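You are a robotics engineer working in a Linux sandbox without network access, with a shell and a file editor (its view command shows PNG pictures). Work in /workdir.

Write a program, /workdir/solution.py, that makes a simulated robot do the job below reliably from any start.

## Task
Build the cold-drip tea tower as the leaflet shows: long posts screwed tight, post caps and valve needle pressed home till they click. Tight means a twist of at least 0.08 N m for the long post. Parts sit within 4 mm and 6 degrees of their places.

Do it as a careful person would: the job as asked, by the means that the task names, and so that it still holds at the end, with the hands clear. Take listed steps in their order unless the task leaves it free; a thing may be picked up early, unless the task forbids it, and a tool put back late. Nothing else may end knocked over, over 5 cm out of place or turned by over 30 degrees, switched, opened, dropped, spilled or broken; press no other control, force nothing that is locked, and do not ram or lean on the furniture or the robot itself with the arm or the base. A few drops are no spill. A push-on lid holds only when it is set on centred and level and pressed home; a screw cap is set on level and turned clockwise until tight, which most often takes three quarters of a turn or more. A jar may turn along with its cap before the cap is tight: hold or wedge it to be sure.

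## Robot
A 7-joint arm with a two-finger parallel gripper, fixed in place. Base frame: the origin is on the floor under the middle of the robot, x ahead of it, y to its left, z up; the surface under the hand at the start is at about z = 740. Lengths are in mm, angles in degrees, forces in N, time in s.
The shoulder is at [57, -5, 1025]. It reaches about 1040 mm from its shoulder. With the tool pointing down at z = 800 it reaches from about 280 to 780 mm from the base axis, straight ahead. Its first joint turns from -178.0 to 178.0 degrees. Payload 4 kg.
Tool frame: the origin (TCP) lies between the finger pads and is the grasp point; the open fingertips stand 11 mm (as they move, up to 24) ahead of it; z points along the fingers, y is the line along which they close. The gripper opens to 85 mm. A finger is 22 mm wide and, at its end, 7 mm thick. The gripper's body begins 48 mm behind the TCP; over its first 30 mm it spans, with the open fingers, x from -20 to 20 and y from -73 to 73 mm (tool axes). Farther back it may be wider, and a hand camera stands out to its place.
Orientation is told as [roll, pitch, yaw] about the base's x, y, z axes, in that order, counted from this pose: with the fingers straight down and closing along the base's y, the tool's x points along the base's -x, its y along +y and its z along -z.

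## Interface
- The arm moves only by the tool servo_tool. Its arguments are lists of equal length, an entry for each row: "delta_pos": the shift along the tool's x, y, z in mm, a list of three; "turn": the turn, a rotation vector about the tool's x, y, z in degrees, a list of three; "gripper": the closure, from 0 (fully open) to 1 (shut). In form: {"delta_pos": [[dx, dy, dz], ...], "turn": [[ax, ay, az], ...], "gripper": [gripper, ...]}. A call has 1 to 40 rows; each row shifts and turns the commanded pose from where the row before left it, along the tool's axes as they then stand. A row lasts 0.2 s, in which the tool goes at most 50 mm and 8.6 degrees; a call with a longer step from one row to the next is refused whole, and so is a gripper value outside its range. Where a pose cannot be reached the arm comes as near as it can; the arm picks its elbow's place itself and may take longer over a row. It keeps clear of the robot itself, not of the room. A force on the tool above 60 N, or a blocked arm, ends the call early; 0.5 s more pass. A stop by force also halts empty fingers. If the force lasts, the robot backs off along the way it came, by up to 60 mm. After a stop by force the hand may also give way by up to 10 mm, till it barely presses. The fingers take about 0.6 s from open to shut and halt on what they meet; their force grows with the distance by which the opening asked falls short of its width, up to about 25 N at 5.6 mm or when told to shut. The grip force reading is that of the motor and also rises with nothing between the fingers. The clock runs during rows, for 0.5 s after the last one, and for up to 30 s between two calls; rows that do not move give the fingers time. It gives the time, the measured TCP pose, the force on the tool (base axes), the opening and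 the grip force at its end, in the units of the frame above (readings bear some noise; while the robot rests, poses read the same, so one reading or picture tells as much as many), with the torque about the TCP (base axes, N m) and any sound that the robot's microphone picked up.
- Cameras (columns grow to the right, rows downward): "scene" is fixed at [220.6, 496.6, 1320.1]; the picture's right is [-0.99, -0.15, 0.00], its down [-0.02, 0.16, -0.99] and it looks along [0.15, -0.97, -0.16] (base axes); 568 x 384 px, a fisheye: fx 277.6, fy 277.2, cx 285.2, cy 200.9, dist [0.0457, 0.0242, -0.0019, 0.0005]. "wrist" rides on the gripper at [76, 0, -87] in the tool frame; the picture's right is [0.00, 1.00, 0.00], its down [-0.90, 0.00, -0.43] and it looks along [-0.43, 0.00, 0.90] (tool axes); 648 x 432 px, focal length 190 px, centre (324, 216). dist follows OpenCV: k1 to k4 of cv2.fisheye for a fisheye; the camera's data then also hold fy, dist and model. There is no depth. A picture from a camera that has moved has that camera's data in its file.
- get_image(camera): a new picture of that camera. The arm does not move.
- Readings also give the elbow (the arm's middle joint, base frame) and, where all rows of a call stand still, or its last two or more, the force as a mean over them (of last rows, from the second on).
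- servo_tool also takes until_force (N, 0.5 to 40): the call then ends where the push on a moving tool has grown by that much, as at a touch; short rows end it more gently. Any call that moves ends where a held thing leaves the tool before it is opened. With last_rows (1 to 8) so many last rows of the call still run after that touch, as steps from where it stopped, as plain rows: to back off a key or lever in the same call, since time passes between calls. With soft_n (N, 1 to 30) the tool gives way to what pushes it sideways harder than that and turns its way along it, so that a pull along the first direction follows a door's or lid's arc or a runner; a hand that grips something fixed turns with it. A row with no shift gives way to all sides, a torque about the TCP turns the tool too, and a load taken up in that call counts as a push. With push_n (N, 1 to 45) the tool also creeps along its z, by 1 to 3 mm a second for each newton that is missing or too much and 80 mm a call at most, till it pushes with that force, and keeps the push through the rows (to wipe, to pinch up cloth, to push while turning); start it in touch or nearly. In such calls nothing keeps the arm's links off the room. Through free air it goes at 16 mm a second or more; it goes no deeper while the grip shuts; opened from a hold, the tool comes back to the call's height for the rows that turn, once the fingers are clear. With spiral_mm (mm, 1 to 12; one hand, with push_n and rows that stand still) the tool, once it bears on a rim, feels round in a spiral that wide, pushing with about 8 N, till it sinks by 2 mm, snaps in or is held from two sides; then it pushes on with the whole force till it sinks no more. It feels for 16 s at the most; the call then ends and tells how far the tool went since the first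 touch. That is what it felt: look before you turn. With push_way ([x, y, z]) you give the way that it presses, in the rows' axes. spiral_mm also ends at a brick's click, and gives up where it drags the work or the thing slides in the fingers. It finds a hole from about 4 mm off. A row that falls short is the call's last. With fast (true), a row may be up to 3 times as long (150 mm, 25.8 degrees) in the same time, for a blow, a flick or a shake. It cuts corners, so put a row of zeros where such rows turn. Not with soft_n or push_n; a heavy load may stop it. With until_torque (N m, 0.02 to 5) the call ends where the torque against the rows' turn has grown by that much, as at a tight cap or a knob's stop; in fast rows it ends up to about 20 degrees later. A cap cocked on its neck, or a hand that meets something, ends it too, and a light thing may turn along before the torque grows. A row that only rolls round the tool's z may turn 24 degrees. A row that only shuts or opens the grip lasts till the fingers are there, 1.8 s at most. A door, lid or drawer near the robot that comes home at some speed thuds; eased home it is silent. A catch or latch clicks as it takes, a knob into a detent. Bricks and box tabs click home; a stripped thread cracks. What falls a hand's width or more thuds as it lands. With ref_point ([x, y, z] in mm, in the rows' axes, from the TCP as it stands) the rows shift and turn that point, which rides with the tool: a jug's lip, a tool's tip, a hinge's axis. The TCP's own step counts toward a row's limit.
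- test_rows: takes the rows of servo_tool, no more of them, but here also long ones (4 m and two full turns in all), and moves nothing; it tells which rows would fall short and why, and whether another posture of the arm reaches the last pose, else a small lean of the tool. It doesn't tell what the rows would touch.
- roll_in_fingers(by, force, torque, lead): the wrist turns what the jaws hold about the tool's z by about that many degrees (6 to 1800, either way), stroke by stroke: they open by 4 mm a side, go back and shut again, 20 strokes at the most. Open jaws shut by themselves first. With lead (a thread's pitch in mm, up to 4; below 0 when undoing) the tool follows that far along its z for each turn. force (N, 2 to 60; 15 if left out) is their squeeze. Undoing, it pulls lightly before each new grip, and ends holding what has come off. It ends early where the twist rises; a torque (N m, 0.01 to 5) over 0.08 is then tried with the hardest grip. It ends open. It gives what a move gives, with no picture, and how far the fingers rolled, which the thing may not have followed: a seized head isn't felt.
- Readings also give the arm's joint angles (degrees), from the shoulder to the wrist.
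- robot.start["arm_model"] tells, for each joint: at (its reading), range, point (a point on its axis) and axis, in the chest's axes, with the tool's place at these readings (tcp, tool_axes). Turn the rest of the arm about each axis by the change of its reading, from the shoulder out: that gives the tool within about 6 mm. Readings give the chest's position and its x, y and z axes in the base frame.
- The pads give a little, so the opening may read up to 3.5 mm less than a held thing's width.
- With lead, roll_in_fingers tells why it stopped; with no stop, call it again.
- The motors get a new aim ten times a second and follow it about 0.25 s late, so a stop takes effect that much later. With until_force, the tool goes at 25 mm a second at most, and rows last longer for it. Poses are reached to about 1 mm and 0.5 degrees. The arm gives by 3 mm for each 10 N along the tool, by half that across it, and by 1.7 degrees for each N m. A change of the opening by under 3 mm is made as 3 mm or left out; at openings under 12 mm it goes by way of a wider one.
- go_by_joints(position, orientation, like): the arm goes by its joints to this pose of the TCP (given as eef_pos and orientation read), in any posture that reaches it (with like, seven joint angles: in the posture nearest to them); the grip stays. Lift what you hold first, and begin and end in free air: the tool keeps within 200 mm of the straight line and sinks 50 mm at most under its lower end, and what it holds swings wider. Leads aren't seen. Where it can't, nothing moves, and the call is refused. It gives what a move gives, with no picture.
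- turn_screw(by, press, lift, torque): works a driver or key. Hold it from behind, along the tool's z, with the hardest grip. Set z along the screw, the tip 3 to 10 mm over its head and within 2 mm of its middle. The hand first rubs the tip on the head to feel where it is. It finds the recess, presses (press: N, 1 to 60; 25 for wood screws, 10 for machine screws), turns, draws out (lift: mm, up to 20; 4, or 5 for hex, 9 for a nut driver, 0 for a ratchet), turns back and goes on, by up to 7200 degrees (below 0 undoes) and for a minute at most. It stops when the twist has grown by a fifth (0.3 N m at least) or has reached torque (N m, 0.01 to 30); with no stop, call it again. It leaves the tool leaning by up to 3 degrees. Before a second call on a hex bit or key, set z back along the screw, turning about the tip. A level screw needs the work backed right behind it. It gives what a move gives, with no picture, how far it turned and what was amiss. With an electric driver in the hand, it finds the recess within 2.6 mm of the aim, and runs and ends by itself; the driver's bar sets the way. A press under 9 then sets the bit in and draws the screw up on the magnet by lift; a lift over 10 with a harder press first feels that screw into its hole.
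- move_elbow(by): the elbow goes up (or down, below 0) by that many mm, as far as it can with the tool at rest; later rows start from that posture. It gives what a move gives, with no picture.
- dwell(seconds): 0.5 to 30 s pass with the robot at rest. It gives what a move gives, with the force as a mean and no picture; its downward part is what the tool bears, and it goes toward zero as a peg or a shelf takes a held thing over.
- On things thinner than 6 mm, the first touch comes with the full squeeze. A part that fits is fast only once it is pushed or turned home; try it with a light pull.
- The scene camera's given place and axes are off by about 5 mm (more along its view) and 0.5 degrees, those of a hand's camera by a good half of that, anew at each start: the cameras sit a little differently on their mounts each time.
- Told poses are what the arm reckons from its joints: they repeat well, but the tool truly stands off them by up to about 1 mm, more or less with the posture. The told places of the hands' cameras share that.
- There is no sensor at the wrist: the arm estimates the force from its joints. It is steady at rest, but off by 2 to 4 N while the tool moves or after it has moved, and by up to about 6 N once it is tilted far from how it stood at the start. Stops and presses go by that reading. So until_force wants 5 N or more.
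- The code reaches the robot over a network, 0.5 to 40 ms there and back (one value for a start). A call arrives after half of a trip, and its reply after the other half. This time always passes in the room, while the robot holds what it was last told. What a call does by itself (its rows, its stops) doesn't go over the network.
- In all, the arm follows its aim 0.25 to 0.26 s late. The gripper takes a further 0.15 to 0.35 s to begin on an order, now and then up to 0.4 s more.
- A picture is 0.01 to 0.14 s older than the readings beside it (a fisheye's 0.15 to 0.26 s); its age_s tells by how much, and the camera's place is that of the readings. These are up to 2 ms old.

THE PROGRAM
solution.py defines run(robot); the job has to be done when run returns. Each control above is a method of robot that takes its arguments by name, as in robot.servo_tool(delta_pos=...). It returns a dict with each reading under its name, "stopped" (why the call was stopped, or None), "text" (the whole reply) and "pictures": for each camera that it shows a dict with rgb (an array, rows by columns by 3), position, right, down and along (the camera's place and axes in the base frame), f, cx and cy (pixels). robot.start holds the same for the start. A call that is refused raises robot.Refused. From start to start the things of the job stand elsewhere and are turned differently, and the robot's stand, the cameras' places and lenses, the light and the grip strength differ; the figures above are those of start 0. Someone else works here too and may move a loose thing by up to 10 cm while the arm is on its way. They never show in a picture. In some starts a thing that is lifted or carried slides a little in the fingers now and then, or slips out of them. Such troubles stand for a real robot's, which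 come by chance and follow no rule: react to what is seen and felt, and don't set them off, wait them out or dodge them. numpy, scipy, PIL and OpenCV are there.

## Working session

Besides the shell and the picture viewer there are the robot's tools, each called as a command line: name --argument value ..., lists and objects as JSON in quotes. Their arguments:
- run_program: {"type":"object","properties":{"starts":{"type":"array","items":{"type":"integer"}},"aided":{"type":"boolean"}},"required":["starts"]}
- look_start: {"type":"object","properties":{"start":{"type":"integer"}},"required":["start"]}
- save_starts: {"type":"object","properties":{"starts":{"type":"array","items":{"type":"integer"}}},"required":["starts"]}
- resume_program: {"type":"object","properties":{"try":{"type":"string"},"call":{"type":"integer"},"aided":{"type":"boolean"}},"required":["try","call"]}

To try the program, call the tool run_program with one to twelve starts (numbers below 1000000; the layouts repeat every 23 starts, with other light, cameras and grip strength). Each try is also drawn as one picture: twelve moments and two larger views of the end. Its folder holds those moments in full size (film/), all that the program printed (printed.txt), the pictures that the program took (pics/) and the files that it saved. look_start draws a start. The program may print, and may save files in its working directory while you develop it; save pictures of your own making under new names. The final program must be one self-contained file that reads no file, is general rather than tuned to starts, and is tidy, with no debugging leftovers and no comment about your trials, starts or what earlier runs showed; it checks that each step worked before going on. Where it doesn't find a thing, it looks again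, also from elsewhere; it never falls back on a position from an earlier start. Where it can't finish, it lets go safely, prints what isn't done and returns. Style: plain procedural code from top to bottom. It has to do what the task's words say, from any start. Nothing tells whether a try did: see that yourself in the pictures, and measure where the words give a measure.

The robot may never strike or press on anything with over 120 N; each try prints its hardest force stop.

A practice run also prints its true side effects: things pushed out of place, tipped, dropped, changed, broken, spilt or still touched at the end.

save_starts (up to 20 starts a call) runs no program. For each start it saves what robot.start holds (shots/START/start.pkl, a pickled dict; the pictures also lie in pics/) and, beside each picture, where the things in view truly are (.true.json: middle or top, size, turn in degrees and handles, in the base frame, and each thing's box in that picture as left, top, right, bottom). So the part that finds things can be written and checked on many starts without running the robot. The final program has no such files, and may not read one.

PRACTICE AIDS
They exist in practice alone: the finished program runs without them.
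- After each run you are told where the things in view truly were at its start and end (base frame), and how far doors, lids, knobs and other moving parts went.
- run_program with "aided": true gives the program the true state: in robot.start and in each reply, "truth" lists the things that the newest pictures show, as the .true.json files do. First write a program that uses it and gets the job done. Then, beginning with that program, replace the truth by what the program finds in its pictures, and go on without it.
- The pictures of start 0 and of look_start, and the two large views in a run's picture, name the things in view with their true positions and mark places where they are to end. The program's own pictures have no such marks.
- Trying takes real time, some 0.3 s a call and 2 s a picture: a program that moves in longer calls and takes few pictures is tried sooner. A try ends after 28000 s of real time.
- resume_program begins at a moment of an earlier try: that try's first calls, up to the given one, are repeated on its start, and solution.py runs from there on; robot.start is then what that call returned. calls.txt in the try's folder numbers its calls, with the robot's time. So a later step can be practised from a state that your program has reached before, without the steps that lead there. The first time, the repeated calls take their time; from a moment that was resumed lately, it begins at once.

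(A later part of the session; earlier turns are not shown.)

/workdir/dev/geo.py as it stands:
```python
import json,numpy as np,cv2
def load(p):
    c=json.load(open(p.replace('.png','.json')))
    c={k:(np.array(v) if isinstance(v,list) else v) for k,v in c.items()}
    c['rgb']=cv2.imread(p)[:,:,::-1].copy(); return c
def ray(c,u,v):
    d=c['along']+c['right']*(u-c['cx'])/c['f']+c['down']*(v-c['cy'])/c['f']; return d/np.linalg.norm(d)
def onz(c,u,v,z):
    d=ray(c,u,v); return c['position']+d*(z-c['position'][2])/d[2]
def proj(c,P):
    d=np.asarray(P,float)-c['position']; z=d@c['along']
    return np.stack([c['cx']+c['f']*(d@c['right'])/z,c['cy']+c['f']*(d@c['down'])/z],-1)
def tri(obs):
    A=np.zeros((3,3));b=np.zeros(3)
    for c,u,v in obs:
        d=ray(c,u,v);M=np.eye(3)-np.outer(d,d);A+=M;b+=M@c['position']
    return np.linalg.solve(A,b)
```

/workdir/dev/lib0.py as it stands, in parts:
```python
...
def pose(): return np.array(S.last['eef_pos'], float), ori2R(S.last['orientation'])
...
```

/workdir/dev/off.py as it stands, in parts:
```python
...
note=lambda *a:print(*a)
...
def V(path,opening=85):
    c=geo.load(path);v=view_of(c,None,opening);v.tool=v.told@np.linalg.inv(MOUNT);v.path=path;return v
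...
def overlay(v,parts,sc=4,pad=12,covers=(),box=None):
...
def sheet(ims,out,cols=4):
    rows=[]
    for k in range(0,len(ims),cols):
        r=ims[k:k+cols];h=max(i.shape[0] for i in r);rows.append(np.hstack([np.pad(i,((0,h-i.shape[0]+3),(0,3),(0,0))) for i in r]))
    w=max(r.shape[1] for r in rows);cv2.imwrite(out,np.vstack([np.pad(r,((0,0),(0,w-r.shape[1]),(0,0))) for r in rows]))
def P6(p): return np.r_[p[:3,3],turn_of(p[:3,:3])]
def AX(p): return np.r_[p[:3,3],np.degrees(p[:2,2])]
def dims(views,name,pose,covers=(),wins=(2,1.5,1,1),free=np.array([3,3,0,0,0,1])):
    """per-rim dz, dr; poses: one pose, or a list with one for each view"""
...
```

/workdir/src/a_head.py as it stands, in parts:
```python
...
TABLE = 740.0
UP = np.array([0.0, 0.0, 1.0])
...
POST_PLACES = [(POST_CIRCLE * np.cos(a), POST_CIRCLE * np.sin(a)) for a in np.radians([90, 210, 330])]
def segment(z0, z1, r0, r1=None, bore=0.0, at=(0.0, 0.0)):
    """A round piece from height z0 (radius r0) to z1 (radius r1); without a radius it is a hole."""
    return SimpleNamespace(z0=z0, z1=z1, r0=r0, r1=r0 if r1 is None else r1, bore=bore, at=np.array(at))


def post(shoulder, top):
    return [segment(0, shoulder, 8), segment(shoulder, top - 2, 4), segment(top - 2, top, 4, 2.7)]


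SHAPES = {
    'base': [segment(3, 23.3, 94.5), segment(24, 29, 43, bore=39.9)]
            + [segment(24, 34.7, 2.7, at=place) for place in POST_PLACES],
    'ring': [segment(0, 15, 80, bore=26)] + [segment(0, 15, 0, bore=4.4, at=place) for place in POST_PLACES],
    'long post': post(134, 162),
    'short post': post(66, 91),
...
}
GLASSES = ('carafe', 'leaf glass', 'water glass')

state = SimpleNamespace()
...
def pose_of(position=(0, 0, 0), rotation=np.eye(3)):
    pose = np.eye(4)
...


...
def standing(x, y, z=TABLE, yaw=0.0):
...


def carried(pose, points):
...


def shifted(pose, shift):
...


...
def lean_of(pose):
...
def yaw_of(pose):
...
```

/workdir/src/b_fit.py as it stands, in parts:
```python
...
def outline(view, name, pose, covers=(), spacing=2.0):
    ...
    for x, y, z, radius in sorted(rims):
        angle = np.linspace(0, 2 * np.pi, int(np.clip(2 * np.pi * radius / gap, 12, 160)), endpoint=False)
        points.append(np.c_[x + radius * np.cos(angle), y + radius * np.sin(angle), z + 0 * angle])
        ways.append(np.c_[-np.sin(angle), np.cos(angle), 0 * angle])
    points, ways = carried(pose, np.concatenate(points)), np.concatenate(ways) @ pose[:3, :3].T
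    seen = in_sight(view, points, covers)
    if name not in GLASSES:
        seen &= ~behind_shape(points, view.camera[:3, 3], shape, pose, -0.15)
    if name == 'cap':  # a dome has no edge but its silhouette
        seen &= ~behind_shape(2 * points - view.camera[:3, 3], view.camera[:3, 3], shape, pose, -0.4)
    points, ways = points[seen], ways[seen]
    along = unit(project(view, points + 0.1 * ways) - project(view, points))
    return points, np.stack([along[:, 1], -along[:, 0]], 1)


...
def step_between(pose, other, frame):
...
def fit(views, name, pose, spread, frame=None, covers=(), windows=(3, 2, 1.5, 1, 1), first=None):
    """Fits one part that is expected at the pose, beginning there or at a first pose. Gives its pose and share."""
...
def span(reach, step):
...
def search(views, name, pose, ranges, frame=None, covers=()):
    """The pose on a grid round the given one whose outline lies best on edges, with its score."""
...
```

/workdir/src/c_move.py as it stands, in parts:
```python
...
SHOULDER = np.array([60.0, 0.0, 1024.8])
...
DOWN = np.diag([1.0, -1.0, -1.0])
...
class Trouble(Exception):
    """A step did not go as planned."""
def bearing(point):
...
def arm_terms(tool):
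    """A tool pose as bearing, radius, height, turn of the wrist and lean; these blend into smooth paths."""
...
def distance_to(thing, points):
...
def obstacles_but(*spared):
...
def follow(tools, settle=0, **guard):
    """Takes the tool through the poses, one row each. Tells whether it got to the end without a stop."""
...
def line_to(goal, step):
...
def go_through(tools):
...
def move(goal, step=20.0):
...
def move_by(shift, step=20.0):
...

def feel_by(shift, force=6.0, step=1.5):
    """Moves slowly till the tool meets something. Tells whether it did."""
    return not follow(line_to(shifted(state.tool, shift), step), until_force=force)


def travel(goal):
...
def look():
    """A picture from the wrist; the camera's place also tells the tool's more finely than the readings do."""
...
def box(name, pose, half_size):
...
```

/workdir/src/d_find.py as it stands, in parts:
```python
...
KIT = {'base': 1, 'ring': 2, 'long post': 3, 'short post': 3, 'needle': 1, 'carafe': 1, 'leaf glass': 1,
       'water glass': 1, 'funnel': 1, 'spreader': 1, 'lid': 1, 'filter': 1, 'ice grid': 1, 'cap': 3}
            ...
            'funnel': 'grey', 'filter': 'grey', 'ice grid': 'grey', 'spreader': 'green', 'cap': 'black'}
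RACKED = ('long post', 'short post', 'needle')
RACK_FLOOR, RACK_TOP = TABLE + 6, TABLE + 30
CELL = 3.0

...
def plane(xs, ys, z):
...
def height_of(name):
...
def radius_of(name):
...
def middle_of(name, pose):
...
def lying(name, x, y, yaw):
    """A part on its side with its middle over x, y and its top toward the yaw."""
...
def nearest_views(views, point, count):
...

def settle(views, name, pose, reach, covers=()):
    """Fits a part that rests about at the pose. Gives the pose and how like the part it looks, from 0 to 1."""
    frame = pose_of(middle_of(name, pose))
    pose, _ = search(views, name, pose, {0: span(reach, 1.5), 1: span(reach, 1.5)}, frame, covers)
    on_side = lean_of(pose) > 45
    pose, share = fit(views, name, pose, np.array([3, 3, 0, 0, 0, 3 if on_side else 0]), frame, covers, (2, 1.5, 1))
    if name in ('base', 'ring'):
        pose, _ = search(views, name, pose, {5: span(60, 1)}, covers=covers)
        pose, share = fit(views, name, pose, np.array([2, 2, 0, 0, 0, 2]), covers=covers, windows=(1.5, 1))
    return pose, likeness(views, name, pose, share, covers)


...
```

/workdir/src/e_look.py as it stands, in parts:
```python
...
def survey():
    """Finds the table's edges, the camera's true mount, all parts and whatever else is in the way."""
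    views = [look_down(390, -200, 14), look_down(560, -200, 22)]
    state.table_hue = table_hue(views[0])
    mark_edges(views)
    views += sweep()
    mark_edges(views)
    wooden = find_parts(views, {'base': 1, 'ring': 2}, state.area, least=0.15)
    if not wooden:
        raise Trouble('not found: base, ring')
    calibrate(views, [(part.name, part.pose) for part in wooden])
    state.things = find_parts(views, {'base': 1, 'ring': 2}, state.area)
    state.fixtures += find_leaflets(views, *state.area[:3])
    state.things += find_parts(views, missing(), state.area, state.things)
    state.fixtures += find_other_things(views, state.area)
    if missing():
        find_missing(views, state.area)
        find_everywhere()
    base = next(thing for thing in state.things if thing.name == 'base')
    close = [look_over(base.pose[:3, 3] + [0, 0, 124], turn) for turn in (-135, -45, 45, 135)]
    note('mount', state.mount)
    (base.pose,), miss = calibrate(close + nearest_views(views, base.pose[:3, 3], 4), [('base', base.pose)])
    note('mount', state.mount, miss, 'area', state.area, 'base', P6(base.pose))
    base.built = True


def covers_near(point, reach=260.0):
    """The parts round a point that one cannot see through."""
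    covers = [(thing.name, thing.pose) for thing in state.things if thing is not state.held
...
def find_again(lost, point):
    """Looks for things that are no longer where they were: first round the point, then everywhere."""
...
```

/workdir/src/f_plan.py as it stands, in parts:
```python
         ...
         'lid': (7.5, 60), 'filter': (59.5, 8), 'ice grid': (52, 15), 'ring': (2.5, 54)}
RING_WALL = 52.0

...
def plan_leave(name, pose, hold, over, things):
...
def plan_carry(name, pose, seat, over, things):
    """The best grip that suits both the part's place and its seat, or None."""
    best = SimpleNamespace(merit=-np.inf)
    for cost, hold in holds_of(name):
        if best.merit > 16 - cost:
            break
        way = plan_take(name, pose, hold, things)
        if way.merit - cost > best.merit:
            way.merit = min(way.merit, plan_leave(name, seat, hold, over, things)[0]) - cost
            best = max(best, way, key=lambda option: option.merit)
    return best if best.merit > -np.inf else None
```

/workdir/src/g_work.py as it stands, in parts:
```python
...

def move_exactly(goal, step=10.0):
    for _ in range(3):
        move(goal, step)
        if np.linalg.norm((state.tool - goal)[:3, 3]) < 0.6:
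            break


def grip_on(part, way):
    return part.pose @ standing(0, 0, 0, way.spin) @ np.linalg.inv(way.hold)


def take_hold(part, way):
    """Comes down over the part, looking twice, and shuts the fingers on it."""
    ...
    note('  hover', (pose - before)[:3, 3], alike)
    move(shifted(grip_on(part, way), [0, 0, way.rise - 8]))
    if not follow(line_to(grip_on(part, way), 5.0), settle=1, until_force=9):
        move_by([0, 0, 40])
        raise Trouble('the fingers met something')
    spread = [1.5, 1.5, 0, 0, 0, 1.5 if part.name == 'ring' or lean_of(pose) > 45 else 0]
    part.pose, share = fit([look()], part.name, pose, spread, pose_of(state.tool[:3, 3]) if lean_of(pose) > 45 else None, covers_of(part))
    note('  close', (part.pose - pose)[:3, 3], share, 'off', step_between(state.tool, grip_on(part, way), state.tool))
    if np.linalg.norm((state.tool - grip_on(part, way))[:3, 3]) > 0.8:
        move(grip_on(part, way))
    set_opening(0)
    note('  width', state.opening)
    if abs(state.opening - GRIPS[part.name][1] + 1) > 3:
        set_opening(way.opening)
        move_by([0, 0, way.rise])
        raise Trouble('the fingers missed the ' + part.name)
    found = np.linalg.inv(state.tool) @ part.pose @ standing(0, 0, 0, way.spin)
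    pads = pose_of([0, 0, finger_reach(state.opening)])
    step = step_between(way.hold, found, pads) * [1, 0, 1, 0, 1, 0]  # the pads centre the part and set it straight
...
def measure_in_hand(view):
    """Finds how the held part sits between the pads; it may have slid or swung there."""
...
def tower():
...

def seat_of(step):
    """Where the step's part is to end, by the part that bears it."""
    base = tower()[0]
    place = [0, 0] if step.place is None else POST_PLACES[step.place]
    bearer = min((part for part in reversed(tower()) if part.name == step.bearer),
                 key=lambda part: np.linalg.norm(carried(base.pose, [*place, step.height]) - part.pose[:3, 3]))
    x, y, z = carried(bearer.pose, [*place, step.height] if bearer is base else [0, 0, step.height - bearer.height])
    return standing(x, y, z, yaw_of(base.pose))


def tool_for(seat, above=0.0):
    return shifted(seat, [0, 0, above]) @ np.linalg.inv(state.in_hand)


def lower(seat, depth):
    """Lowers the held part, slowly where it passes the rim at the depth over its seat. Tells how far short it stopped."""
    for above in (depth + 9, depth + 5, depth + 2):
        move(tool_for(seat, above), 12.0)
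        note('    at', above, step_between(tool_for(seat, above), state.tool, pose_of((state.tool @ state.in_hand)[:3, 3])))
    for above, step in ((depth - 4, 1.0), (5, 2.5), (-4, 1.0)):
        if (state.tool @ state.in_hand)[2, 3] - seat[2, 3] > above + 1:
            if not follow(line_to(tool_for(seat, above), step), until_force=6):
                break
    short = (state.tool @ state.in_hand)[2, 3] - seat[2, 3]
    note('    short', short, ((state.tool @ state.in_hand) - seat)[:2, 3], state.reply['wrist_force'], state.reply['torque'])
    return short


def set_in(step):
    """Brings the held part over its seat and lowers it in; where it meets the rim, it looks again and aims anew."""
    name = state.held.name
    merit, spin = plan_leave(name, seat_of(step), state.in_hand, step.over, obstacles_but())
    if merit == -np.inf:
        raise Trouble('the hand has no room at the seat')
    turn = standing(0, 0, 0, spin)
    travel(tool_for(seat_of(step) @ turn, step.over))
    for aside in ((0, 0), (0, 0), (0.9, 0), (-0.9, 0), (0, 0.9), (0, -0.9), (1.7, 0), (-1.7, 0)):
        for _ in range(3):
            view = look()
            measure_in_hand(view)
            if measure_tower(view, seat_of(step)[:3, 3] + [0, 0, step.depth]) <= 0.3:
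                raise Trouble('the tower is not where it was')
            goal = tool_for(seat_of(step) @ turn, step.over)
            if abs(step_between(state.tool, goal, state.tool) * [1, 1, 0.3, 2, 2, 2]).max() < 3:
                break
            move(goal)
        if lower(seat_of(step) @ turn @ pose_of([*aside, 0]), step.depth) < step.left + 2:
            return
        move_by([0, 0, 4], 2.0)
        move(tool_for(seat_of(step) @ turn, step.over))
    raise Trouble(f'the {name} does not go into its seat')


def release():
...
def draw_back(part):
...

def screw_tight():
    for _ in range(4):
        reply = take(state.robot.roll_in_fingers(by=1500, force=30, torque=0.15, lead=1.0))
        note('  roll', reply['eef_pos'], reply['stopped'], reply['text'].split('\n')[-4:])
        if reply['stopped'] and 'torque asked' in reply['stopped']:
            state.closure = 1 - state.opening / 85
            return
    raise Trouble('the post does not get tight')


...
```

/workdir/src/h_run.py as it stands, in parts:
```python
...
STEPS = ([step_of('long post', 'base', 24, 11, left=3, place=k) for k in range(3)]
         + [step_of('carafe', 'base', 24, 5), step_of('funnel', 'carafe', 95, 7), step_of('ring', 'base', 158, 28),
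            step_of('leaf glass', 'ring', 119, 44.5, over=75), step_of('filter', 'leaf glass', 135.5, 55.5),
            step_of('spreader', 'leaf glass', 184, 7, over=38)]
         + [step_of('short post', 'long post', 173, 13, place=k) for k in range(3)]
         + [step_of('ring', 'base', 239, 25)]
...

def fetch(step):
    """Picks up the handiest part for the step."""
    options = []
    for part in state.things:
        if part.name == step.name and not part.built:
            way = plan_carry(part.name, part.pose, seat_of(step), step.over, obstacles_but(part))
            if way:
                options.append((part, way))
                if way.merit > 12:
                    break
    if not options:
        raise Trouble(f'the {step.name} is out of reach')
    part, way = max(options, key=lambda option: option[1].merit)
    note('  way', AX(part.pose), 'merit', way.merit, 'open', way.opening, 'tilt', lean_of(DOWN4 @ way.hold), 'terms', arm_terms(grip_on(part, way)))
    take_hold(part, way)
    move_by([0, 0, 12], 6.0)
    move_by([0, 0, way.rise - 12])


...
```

run_program --starts '[23]' --aided true

```text
start 23: the program ran to its end; ended at 75 s after 97 calls; force stops 0; side effects: none; picture: runs/016_start23/film.png
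truly, at the start (base frame, mm): tower base middle [523.0, -44.0, 757.0], turned -90.0 degrees; short post middle [465.0, 362.0, 791.0], turned 74.0 degrees; short post middle [513.0, 348.0, 791.0], turned 74.0 degrees; short post middle [561.0, 334.0, 791.0], turned 74.0 degrees; shelf ring middle [401.0, 168.0, 747.0], turned 111.0 degrees; shelf ring middle [627.0, 207.0, 747.0], turned 174.0 degrees; glass carafe middle [765.0, -150.0, 779.0], turned -96.0 degrees; carafe funnel middle [670.0, 52.0, 748.0], turned 20.0 degrees; short leaf glass middle [588.0, -519.0, 776.0], turned -136.0 degrees; tall water glass middle [801.0, -289.0, 787.0], turned 45.0 degrees; stemmed leaf filter middle [442.0, -524.0, 777.0], turned 58.0 degrees; drip spreader middle [464.0, -360.0, 748.0], turned 108.0 degrees; ice grid middle [532.0, -191.0, 773.0], turned 80.0 degrees; wooden lid middle [430.0, -258.0, 748.0], turned -175.0 degrees; long post middle [478.0, 408.0, 827.0], turned 74.0 degrees; post cap middle [672.0, -132.0, 750.0], turned 172.0 degrees
truly, at the end (base frame, mm): tower base middle [523.0, -44.0, 757.0], turned -90.0 degrees; shelf ring middle [401.0, 168.0, 747.0], turned 111.0 degrees; shelf ring middle [627.0, 207.0, 747.0], turned 174.0 degrees; glass carafe middle [765.0, -150.0, 779.0], turned -96.0 degrees; carafe funnel middle [670.0, 52.0, 748.0], turned 20.0 degrees; short leaf glass middle [588.0, -519.0, 776.0], turned -136.0 degrees; tall water glass middle [801.0, -289.0, 787.0], turned 45.0 degrees; stemmed leaf filter middle [442.0, -524.0, 777.0], turned 58.0 degrees; drip spreader middle [464.0, -360.0, 748.0], turned 108.0 degrees; ice grid middle [532.0, -191.0, 773.0], turned 80.0 degrees; wooden lid middle [430.0, -258.0, 748.0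], turned -175.0 degrees; long post middle [478.0, 408.0, 827.0], turned 74.0 degrees; post cap middle [672.0, -132.0, 750.0], turned 172.0 degrees; post cap middle [373.0, -403.0, 750.0], turned -114.0 degrees; post cap middle [342.0, -300.0, 750.0], turned -166.0 degrees; copper valve needle middle [417.0, 376.0, 805.0], turned 74.0 degrees
 .3
   x   0.0   0.0  -0.8  -0.8  -0.8  -0.8  -0.8  -0.8  -0.8  -0.8  -0.8  -0.8
   y   0.0   0.0   0.9   0.8   0.8   0.8   0.8   0.8   0.6   0.6   0.6   0.6
   z   0.1   0.1   0.9   0.9   0.8   2.0   1.9   1.9   3.0   2.9   2.9   2.9
   a   0.0   0.0   0.0   0.0   0.0   0.0   0.0   0.0   0.0   0.0   0.0   0.0
   b   0.0   0.0   0.0   0.0   0.0   0.0   0.0   0.0   0.0   0.0   0.0   0.0
   c  -0.0  -0.0  -0.0  -0.0  -0.0  -0.0  -0.0  -0.0  -0.0  -0.0  -0.0  -0.0
a .1
   x   0.0   0.0   0.0   0.0   0.2   0.5   0.4   0.4   0.4   0.4   0.4   0.4   0.6   0.5
   y  -0.0  -0.0  -0.0  -0.0   0.1   0.2   0.1   0.1   0.1   0.1   0.1   0.1  -0.1  -0.2
   z   0.0   0.0   0.0   0.0   0.6   0.2   0.5   0.5   0.4   0.4   0.4   0.4   0.4   0.5
   a   0.0   0.0   0.0   0.0   0.4   0.7   0.7   0.7   0.7   0.7   0.7   1.1   1.1   1.4
   b   0.0   0.0   0.0   0.0   0.4   0.0   0.0   0.0   0.0   0.0   0.0   0.3   0.3  -0.1
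   c  -0.0  -0.0  -0.0  -0.0  -0.0  -0.0  -0.0  -0.0  -0.0  -0.0  -0.0  -0.0  -0.0   0.0
a -.1
   x   0.2   0.2   0.2   0.1   0.2   0.1   0.1   0.1   0.1   0.1   0.3   0.2   0.2   0.2
   y   0.1   0.1   0.1   0.1   0.1  -0.0  -0.0  -0.0  -0.0  -0.0   0.3   0.2   0.2   0.2
   z  -0.0  -0.1  -0.1  -0.1  -0.2  -0.1  -0.1  -0.1  -0.1  -0.1  -0.1  -0.0  -0.0  -0.0
   a  -0.0  -0.0  -0.3  -0.3  -0.7  -0.7  -0.7  -0.7  -0.7  -0.7  -1.2  -1.1  -1.1  -1.1
   b  -0.0  -0.0   0.4   0.4   0.1   0.1   0.1   0.1   0.1   0.1   0.1   0.1   0.1   0.1
   c  -0.0  -0.0  -0.0  -0.0  -0.0  -0.0  -0.0  -0.0  -0.0  -0.0  -0.0  -0.0  -0.0  -0.0
mix
   x   0.0  -0.2   0.8   0.1  -0.1   0.4   0.6   0.4   0.8   1.3   1.0   1.6   1.6   1.4
   y   0.2   0.4   0.8   1.5   2.0   2.1   2.0   2.4   2.3   3.1   3.0   3.7   3.9   3.6
   z   3.3   6.6   9.8  12.9  16.6  19.9  23.3  26.4  29.6  32.8  36.6  39.8  43.2  46.6
   a  -0.0  -0.3  -0.3  -0.3  -0.3  -0.3  -0.3  -0.3  -0.3  -0.3  -0.2  -0.2  -0.2  -0.2
   b   0.0   0.4   0.4   0.4   0.4   0.4   0.4   0.3   0.4   0.4   0.8   0.8   0.7   0.7
   c   0.0  -0.0  -0.0  -0.0  -0.0  -0.0  -0.0  -0.0  -0.0  -0.0  -0.0  -0.0  -0.0  -0.0
time_s: 74.9
eef_pos: [456.1, 94.3, 849.9]
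orientation: [-0.1, 0.7, -145.6]
wrist_force: [0.9, -2.0, -1.2]
torque: [0.32, 0.15, 0.07]
gripper_width: 85.1
grip_force: 0.0
joint angles: [-3.6, 30.3, -23.2, 110.3, 16.9, 42.0, 5.2]
elbow: [269.2, -18.9, 1389.0]
joints allow a turn about the tool's z of: [260.0, -220.0]
chest position: [0.2, -0.1, 1024.7]
chest axes: [[1.0, 0.0, 0.0], [0.0, 1.0, 0.0], [0.0, 0.0, 1.0]]
```

```bash
cd /workdir && cat >> dev/off.py <<'E'
def CK(run,step):
    c,d=pickle.load(open(glob.glob(f'/workdir/runs/{run}*/ck_{step:02d}.pkl')[0],'rb'));vars(state).update(d);return c
def PV(run,call,opening=85):
    f=[p for p in sorted(glob.glob(f'/workdir/runs/{run}*/pics/*wrist.png')) if int(os.path.basename(p).split('_')[0])>=call]
    return V(min(f,key=lambda p:int(os.path.basename(p).split('_')[0])),opening)
def TR(run,call,name=None):
    T=pickle.load(open(glob.glob(f'/workdir/runs/{run}*/truth.pkl')[0],'rb'));t=min(T,key=lambda a:abs(a[0]-call))[1]
    return [(x['name'],x['centre'],x['tilt'],x['yaw'],x['foot_top_z']) for x in t if name is None or name in x['name']]
def raw(v,box,sc=4):
    im=v.image[box[1]:box[3],box[0]:box[2],::-1];im=np.clip(255*(im/np.percentile(im,99.5))**.7,0,255).astype(np.uint8)
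    return cv2.resize(im,None,fx=sc,fy=sc,interpolation=cv2.INTER_CUBIC)
E
ls runs/015_start23/pics | grep png | sed -n 45,70p | tr '\n' ' '; cat > dev/q.py <<'E'
exec(open('/workdir/dev/off.py').read())
CK('015',9);ims=[]
for c,o in ((258,34),(261,34)):
    v=PV('015',c,o);print(v.path,TR('015',c,'short post'))
    p=standing(561.3,334.3,746)
    ims+=[overlay(v,[('short post',p)],500),overlay(v,[('short post',standing(554.06,334.44,746))],500)]
    print(settle([v],'short post',p,6)[0][:3,3],fit([v],'short post',p,[1,1,0,0,0,0]))
v=PV('015',267,16);ims.append(raw(v,(280,190,370,340),4))
sheet(ims,'v/a.png',5)
E
python dev/q.py
```

```text
193_wrist.png 197_wrist.png 200_wrist.png 206_wrist.png 208_wrist.png 219_wrist.png 222_wrist.png 225_wrist.png 231_wrist.png 242_wrist.png 245_wrist.png 248_wrist.png 255_wrist.png 257_wrist.png 259_wrist.png 262_wrist.png 265_wrist.png 268_wrist.png 274_wrist.png 283_wrist.png 287_wrist.png 290_wrist.png 296_wrist.png 303_wrist.png 311_wrist.png 319_wrist.png /workdir/runs/015_start23/pics/259_wrist.png [('short post', [465.0, 362.0, 791.0], 0, 74.0, [746.0, 837.0]), ('short post', [513.0, 348.0, 791.0], 0, 74.0, [746.0, 837.0]), ('short post', [561.0, 334.0, 791.0], 0, 74.0, [746.0, 837.0])]
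[555.3 332.8 746. ] (array([[  1. ,   0. ,   0. , 561.3],
       [  0. ,   1. ,   0. , 334.3],
       [  0. ,   0. ,   1. , 746. ],
       [  0. ,   0. ,   0. ,   1. ]]), 0.0)
/workdir/runs/015_start23/pics/262_wrist.png [('short post', [465.0, 362.0, 791.0], 0, 74.0, [746.0, 837.0]), ('short post', [513.0, 348.0, 791.0], 0, 74.0, [746.0, 837.0]), ('short post', [561.0, 334.0, 791.0], 0, 74.0, [746.0, 837.0])]
[555.3 328.3 746. ] (array([[  1. ,   0. ,   0. , 561.3],
       [  0. ,   1. ,   0. , 334.3],
       [  0. ,   0. ,   1. , 746. ],
       [  0. ,   0. ,   0. ,   1. ]]), 0.0)
```

View /workdir/v/a.png

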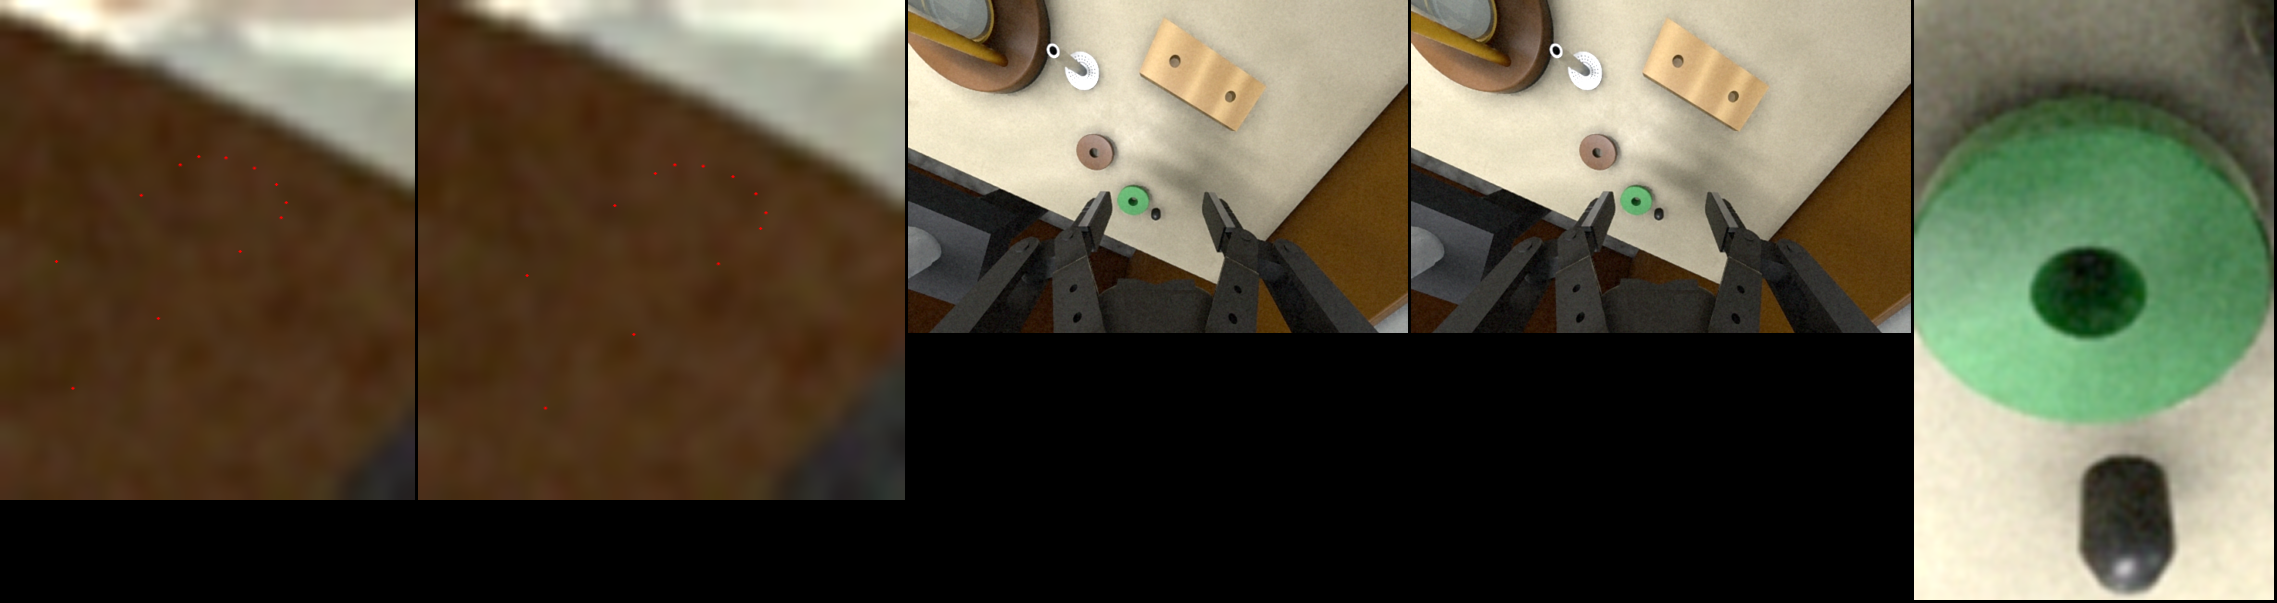

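```bash
cd /workdir && cat >> dev/off.py <<'E'
def PV(run,call,opening=85):
    d=glob.glob(f'/workdir/runs/{run}*')[0]
    calls=[int(l.split()[0]) for l in open(d+'/calls.txt') if 'get_image' in l]
    f=sorted(glob.glob(d+'/pics/*wrist.png'),key=lambda p:int(os.path.basename(p).split('_')[0]))
    n=min(len(f)-1,len(calls));f=f[-n:];calls=calls[-n:]
    return V(f[int(np.argmin(abs(np.array(calls)-call)))],opening)
E
python dev/q.py
```

```text
/workdir/runs/015_start23/pics/287_wrist.png [('short post', [465.0, 362.0, 791.0], 0, 74.0, [746.0, 837.0]), ('short post', [513.0, 348.0, 791.0], 0, 74.0, [746.0, 837.0]), ('short post', [561.0, 334.0, 791.0], 0, 74.0, [746.0, 837.0])]
[561.33 334.67 746.  ] (array([[  1.  ,  -0.  ,  -0.  , 561.33],
       [  0.  ,   1.  ,  -0.  , 334.67],
       [  0.  ,   0.  ,   1.  , 746.  ],
       [  0.  ,   0.  ,   0.  ,   1.  ]]), 0.7329461575458796)
/workdir/runs/015_start23/pics/290_wrist.png [('short post', [465.0, 362.0, 791.0], 0, 74.0, [746.0, 837.0]), ('short post', [513.0, 348.0, 791.0], 0, 74.0, [746.0, 837.0]), ('short post', [561.0, 334.0, 791.0], 0, 74.0, [746.0, 837.0])]
[561.43 334.62 746.  ] (array([[  1.  ,  -0.  ,  -0.  , 561.43],
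       [  0.  ,   1.  ,   0.  , 334.62],
       [  0.  ,  -0.  ,   1.  , 746.  ],
       [  0.  ,   0.  ,   0.  ,   1.  ]]), 0.6413280638100182)
```

View /workdir/v/a.png

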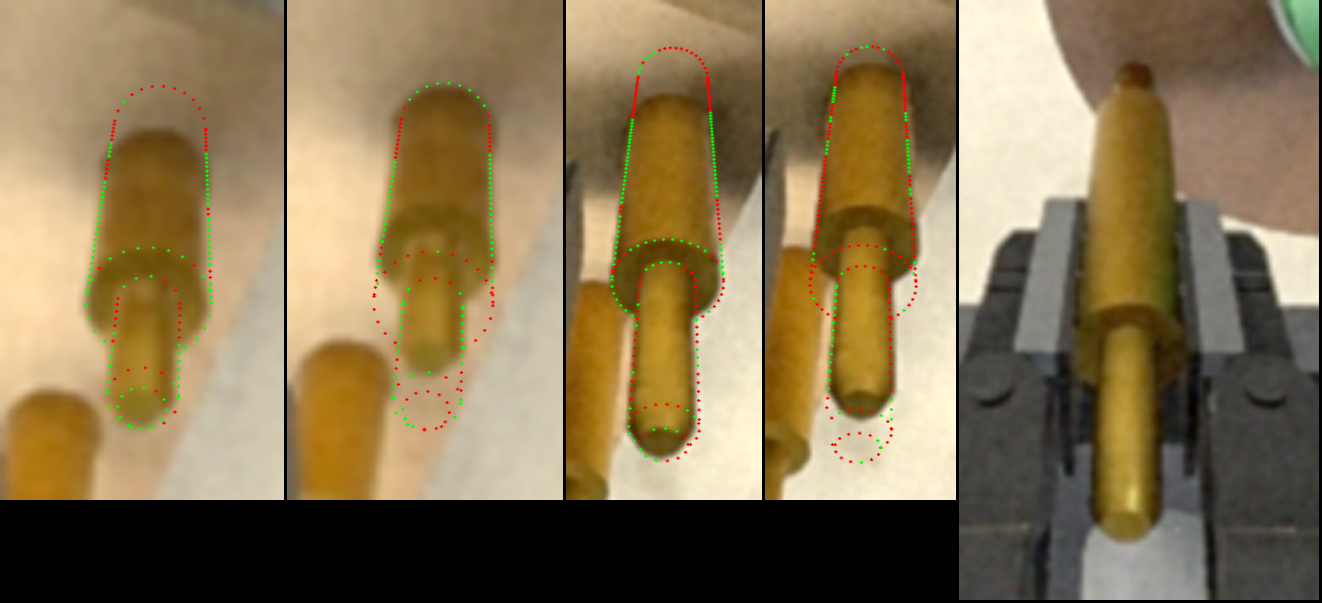

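```bash
cd /workdir && cat > dev/q.py <<'E'
exec(open('/workdir/dev/off.py').read())
CK('015',9);ims=[]
SHAPES['rack']=[segment(0,24,22,bore=8.6)]
SHAPES['short post']=[segment(0,66,8),segment(66,88,3.5),segment(88,91,3.5,2.4)]
SHAPES['long post']=[segment(0,134,8),segment(134,159,3.5),segment(159,162,3.5,2.4)]
for name,calls,xy in (('short post',(258,261),(561.4,334.6)),('short post',(302,305),(465.2,362.2)),('long post',(41,44),(478,408.3)),('long post',(64,67),(525.8,394.4))):
    p=standing(*xy,746);cov=[('rack',p)]
    vs=[PV('015',c,34) for c in calls]
    p=dims(vs,name,p,cov,wins=(1.5,))
    ims.append(overlay(vs[1],[(name,p)],700,covers=cov))
v=PV('015',267,16);ims.append(raw(v,(290,250,360,340),8))
v=PV('015',50,16);ims.append(raw(v,(290,250,360,340),8))
sheet(ims,'v/a.png',6)
E
python dev/q.py
```

```text
short post [561.42 334.55 746.     0.    -0.    -0.  ]
   ('limb', 0, 8) n 216 good 0.66 z -0.00 r 7.98 sd [1.28 0.04]
   ('limb', 66, 3.5) n 116 good 0.52 z 66.00 r 3.95 sd [1.28 0.05]
   ('rim', 66, 3.5) n 33 good 0.41 z 65.14 r 3.17 sd [0.34 0.21]
   ('rim', 66, 8) n 112 good 0.67 z 66.00 r 7.95 sd [0.1  0.05]
   ('rim', 88, 3.5) n 41 good 0.32 z 88.53 r 3.86 sd [0.32 0.11]
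   ('rim', 91, 2.4) n 39 good 0.56 z 90.92 r 2.54 sd [0.09 0.09]
short post [464.66 362.16 746.     0.    -0.    -0.  ]
   ('limb', 0, 8) n 226 good 0.63 z 0.00 r 7.94 sd [1.28 0.04]
   ('limb', 66, 3.5) n 114 good 0.29 z 66.00 r 3.85 sd [1.28 0.08]
   ('rim', 66, 3.5) n 32 good 0.48 z 65.45 r 3.29 sd [0.3  0.16]
   ('rim', 66, 8) n 110 good 0.66 z 65.99 r 7.94 sd [0.1  0.05]
   ('rim', 88, 3.5) n 40 good 0.28 z 88.12 r 3.98 sd [0.32 0.13]
   ('rim', 91, 2.4) n 38 good 0.58 z 91.06 r 2.49 sd [0.09 0.09]
long post [477.95 408.27 746.     0.     0.    -0.  ]
   ('limb', 0, 8) n 474 good 0.87 z -0.00 r 7.90 sd [1.28 0.03]
   ('limb', 134, 3.5) n 106 good 0.48 z 134.00 r 3.95 sd [1.28 0.06]
   ('rim', 134, 3.5) n 27 good 0.34 z 133.79 r 3.93 sd [0.33 0.22]
   ('rim', 134, 8) n 85 good 0.71 z 133.82 r 7.96 sd [0.11 0.06]
   ('rim', 159, 3.5) n 24 good 0.35 z 159.48 r 3.98 sd [0.28 0.18]
   ('rim', 162, 2.4) n 13 good 0.37 z 162.14 r 2.62 sd [0.61 0.32]
long post [525.79 394.41 746.     0.     0.     0.  ]
   ('limb', 0, 8) n 472 good 0.79 z 0.00 r 7.92 sd [1.28 0.03]
   ('limb', 134, 3.5) n 108 good 0.44 z 134.00 r 3.93 sd [1.28 0.06]
   ('rim', 134, 3.5) n 27 good 0.24 z 133.23 r 3.00 sd [0.42 0.29]
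   ('rim', 134, 8) n 89 good 0.67 z 133.95 r 7.97 sd [0.11 0.06]
   ('rim', 159, 3.5) n 29 good 0.31 z 159.09 r 3.97 sd [0.29 0.18]
   ('rim', 162, 2.4) n 13 good 0.39 z 162.21 r 2.49 sd [0.53 0.29]
```

View /workdir/v/a.png

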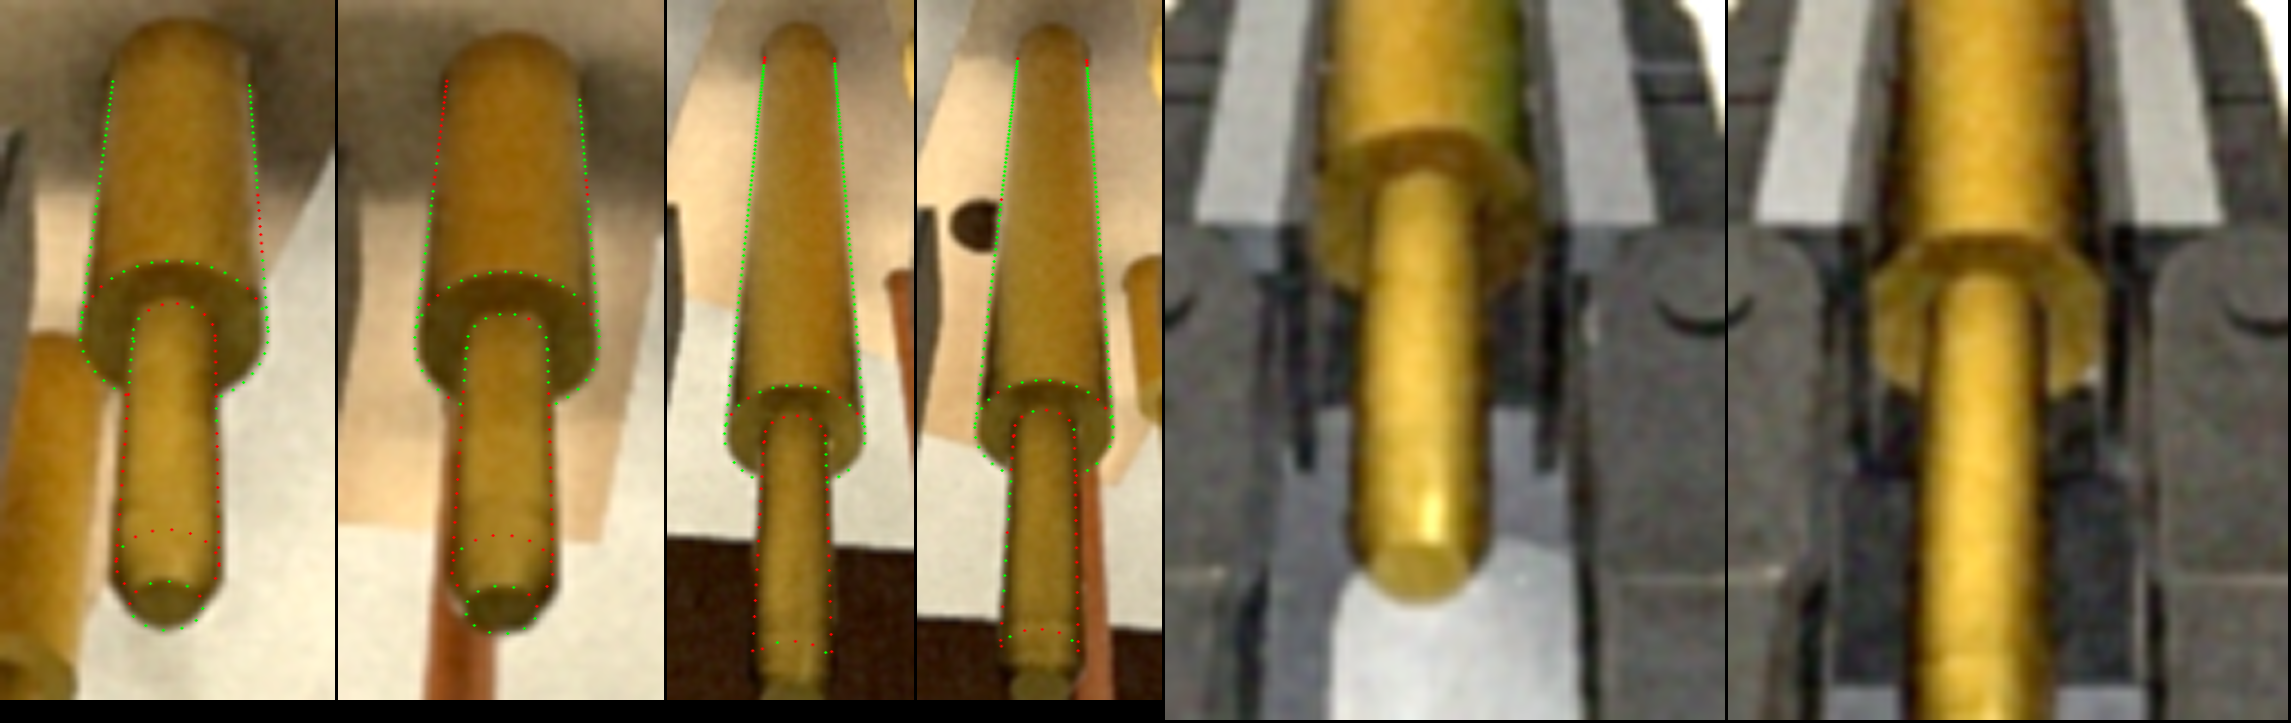

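```bash
cd /workdir && python - <<'E'
def sub(p,*pairs):
    s=open(p).read()
    for a,b in pairs:
        assert a in s,(p,a)
        s=s.replace(a,b)
    open(p,'w').write(s)
sub('src/a_head.py',
 ("[segment(0, shoulder, 8), segment(shoulder, top - 2, 4), segment(top - 2, top, 4, 2.7)]","[segment(0, shoulder, 7.94), segment(shoulder, top - 2.3, 3.95), segment(top - 2.3, top, 3.95, 2.5)]"),
 ("GLASSES = (","SHAPES['base marks'] = SHAPES['base'][2:]\nSHAPES['ring marks'] = [segment(15, 15, 0, bore=4.4, at=place) for place in POST_PLACES]\nRACKED = ('long post', 'short post', 'needle')\nGLASSES = ("),
 ("UP = np","RACK_FLOOR, RACK_TOP = TABLE + 6, TABLE + 30\nUP = np"))
sub('src/b_fit.py',
 ("    if name == 'cap':","    if name in RACKED and pose[2, 2] > 0.9 and pose[2, 3] < RACK_FLOOR + 8:\n        seen &= points[:, 2] > RACK_TOP\n    if name == 'cap':"))
sub('src/d_find.py',
 ("RACKED = ('long post', 'short post', 'needle')\nRACK_FLOOR, RACK_TOP = TABLE + 6, TABLE + 30\n",""),
 ('''        pose, _ = search(views, name, pose, {5: span(60, 1)}, covers=covers)
        pose, share''','''        pose = turned_to_marks(views, name, pose, covers)
        pose, share'''),
 ('''def settle(''','''def turned_to_marks(views, name, pose, covers=()):
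    """Turns the base or a ring about its axis till its three studs or holes lie on those in the pictures."""
    tries = [pose @ standing(0, 0, 0, yaw) for yaw in range(-60, 60, 12)]
    return max((search(views, name + ' marks', pose, {5: span(6, 0.5)}, pose, covers) for pose in tries), key=lambda pair: pair[1])[0]


def settle('''))
sub('src/e_look.py',
 ("    base.built = True\n","""    base.built = True
    for thing in state.things:
        if not thing.built:
            thing.pose, _ = settle(nearest_views(views, middle_of(thing.name, thing.pose), 4), thing.name, thing.pose, 6)
"""))
sub('src/f_plan.py',("RING_WALL = 52.0","RING_WALL = 52.0"),
 ('''            way.merit = min(way.merit, plan_leave(name, seat, hold, over, things)[0]) - cost
''','''            way.room = min(way.merit, plan_leave(name, seat, hold, over, things)[0])
            way.merit = way.room - cost
'''))
sub('src/c_move.py',
 ('''def feel_by(''','''def shift_to(point, goal, step=12.0):
    """The tool's poses that take a point on it to the goal. The arm's aim goes by whole millimetres."""
    return line_to(shifted(state.tool, np.round(goal - point)), step)


def feel_by('''))
s=open('src/g_work.py').read()
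a=s.index('def move_exactly');b=s.index('def grip_on')
s=s[:a]+s[b:]
open('src/g_work.py','w').write(s)
sub('src/g_work.py',
 ('''    if np.linalg.norm((state.tool - grip_on(part, way))[:3, 3]) > 0.8:
        move(grip_on(part, way))
''','''    if share < 0.25:
        move_by([0, 0, way.rise], 10.0)
        find_again([part], pose[:3, 3])
        raise Trouble(f'the {part.name} was moved')
    if abs(state.tool - grip_on(part, way))[:3, 3].max() > 0.7:
        go_through(shift_to(state.tool[:3, 3], grip_on(part, way)[:3, 3]))
'''),
 ('''    for above in (depth + 9, depth + 5, depth + 2):
        move(tool_for(seat, above), 12.0)
''','''    for above in (depth + 6, depth + 2):
        go_through(shift_to(held_pose()[:3, 3], seat[:3, 3] + above * UP))
'''),
 ('''        if (state.tool @ state.in_hand)[2, 3] - seat[2, 3] > above + 1:
            if not follow(line_to(tool_for(seat, above), step), until_force=6):
                break
    short = (state.tool @ state.in_hand)[2, 3] - seat[2, 3]
''','''        drop = round(held_pose()[2, 3] - seat[2, 3] - above)
        if drop > 1 and feel_by([0, 0, -drop], 6, step):
            break
    short = held_pose()[2, 3] - seat[2, 3]
'''),
 ('''def tool_for(''','''def held_pose():
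    return state.tool @ state.in_hand


def tool_for('''),
 ('''            if abs(step_between(state.tool, goal, state.tool) * [1, 1, 0.3, 2, 2, 2]).max() < 3:
                break
            move(goal)
''','''            off = abs(step_between(state.tool, goal, state.tool))
            if off[3:].max() > 0.55 or off[:3].max() > 4:
                move(goal)
            if off[3:].max() < 1.5 and off[:3].max() < 4:
                break
'''),
 ("        move(tool_for(seat_of(step) @ turn, step.over))\n    raise","        move_by([0, 0, round(seat_of(step)[2, 3] + step.over - held_pose()[2, 3])], 10.0)\n    raise"),
 ('''def seat_of(step):''','''def planned_seat(step):
    x, y = (0, 0) if step.place is None else POST_PLACES[step.place]
    base = tower()[0].pose
    return standing(*carried(base, [x, y, step.height]), yaw_of(base))


def seat_of(step):'''),
 ('''    base = tower()[0]
    place = [0, 0] if step.place is None else POST_PLACES[step.place]
    bearer = min((part for part in reversed(tower()) if part.name == step.bearer),
                 key=lambda part: np.linalg.norm(carried(base.pose, [*place, step.height]) - part.pose[:3, 3]))
    x, y, z = carried(bearer.pose, [*place, step.height] if bearer is base else [0, 0, step.height - bearer.height])
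    return standing(x, y, z, yaw_of(base.pose))
''','''    seat = planned_seat(step)
    if step.bearer != 'base':
        bearer = min((part for part in tower() if part.name == step.bearer), key=lambda part: np.linalg.norm((part.pose - seat)[:3, 3]))
        seat[:3, 3] = carried(bearer.pose, [0, 0, step.height - bearer.height])
    return seat
'''))
sub('src/h_run.py',
 ("'ring', 119, 44.5","'ring', 118.3, 45"),("'leaf glass', 135.5, 55.5","'leaf glass', 134.5, 56"),("'leaf glass', 184, 7","'leaf glass', 183.3, 7"),
 ('''def fetch(step):''','''def lift_off(part, way):
    note('  way', AX(part.pose), 'merit', way.merit, 'open', way.opening, 'tilt', lean_of(DOWN4 @ way.hold), 'terms', arm_terms(grip_on(part, way)))
    take_hold(part, way)
    move_by([0, 0, 12], 6.0)
    move_by([0, 0, way.rise - 12])


def free_spots(part):
    """Poses like the part's own on open stretches of the table within easy reach, the roomiest first."""
    near, far, right, _ = state.area
    points = plane(np.arange(near + 70, far, 35.0), np.arange(right + 110, 450, 35.0), TABLE + 10).reshape(-1, 3)
    gap = np.min([distance_to(thing, points + [0, 0, z]) for thing in obstacles_but(part, state.fixtures[0]) for z in (0, 130)], 0)
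    radius = np.linalg.norm((points - SHOULDER)[:, :2], axis=1)
    on_side = lean_of(part.pose) > 45
    usable = ((gap > (height_of(part.name) / 2 if on_side else radius_of(part.name)) + 25) & (radius > 300) & (radius < 640)
              & (np.linalg.norm((points - tower()[0].pose[:3, 3])[:, :2], axis=1) > 190))
    points = points[usable][np.argsort(-np.minimum(gap, 130)[usable] + 0.1 * abs(radius[usable] - 480))]
    if on_side:
        return [lying(part.name, x, y, bearing([x, y]) + turn) for x, y, _ in points[:20] for turn in (180, 120, 240)]
    return [standing(x, y, TABLE, yaw_of(part.pose)) for x, y, _ in points[:30]]


def put_aside(part, step, later):
    """Moves a part to a spot from which it can go to its seat when the later things stand. Tells whether it did."""
    for spot in free_spots(part) if part.name not in RACKED else []:
        onward = plan_carry(part.name, spot, planned_seat(step), step.over, later)
        way = onward and onward.room > 8 and plan_carry(part.name, part.pose, spot, 20, obstacles_but(part))
        if way:
            note('ASIDE', part.name, AX(part.pose), AX(spot))
            lift_off(part, way)
            set_down(spot)
            return True
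    return False


def clear_the_way():
    """Moves aside the loose parts that could not be taken to their seats when their turn comes."""
    ahead = STEPS[state.done:]
    for k, step in enumerate(ahead):
        if step.place in (None, 2) and step.name not in RACKED:
            for part in [thing for thing in state.things if thing.name == step.name and not thing.built]:
                later = [thing for thing in obstacles_but(part) if thing.name not in KIT or thing.built or thing.name in [s.name for s in ahead[k:]]]
                later += [SimpleNamespace(name=s.name, pose=planned_seat(s)) for s in ahead[:k]]
                way = plan_carry(part.name, part.pose, planned_seat(step), step.over, later)
                if not way or way.room < 5:
                    put_aside(part, step, later)


def fetch(step):'''),
 ('''    part, way = max(options, key=lambda option: option[1].merit)
    note('  way', AX(part.pose), 'merit', way.merit, 'open', way.opening, 'tilt', lean_of(DOWN4 @ way.hold), 'terms', arm_terms(grip_on(part, way)))
    take_hold(part, way)
    move_by([0, 0, 12], 6.0)
    move_by([0, 0, way.rise - 12])
''','''    lift_off(*max(options, key=lambda option: option[1].merit))
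'''),
 ("        fetch(step)\n    set_in","        clear_the_way()\n        fetch(step)\n    set_in"))
sub('src/g_work.py',
 ('''def screw_tight''','''def set_down(spot):
    """Puts the held part on the table."""
    merit, spin = plan_leave(state.held.name, spot, state.in_hand, 20, obstacles_but())
    if merit == -np.inf:
        raise Trouble('the hand has no room to put the part down')
    spot = spot @ standing(0, 0, 0, spin)
    travel(tool_for(spot, 20))
    measure_in_hand(look())
    move(tool_for(spot, 12))
    lower(spot, 2)
    part = release()
    draw_back(part)
    x, y, _ = middle_of(part.name, part.pose)
    part.pose = lying(part.name, x, y, yaw_of(part.pose[:, 2:])) if lean_of(spot) > 45 else standing(x, y, TABLE, yaw_of(part.pose))


def screw_tight'''))
E
grep -n "def yaw_of" -A2 src/a_head.py
cat > dev/p2.py <<'E'
exec(open('/workdir/dev/off.py').read())
import time
DOWN4=pose_of(rotation=DOWN)
def lift_off(part,way): state.held=part
def set_down(spot): state.held.pose=spot;state.held=None
for f in sorted(glob.glob('/workdir/dev/cache_*')):
    state.things,state.fixtures=pickle.load(open(f,'rb'));state.held=None;state.done=0
    state.area=({'23':274,'24':322,'26':322,'27':268,'28':376,'31':226,'32':226,'33':376,'34':226,'39':328,'41':322}[f[-6:-4]],state.fixtures[2].pose[0,3]-505,state.fixtures[1].pose[1,3]+505,700)
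    b=next(t for t in state.things if t.name=='base');b.built=True
    t0=time.time();print(f[-6:-4],P6(b.pose)[:2]);clear_the_way();print('  again %.1f'%(time.time()-t0));clear_the_way()
E
python dev/p2.py; python dev/build.py dev
```

```text
97:def yaw_of(pose):
98-    return np.degrees(np.arctan2(pose[1, 0], pose[0, 0]))
99-
23 [524.3  -44.33]
  again 6.5
24 [563.12  29.86]
  again 8.7
26 [580.64 -84.61]
  again 4.3
27 [487.8   10.43]
  again 13.6
28 [600.8  -22.19]
  again 3.1
31 [464.12  80.71]
  again 16.6
32 [463.55  80.71]
  again 16.3
33 [613.78  31.12]
  again 5.1
34 [433.33  69.38]
  again 11.9
39 [539.52 -21.8 ]
  again 9.8
41 [518.5  -73.05]
  again 7.5
```

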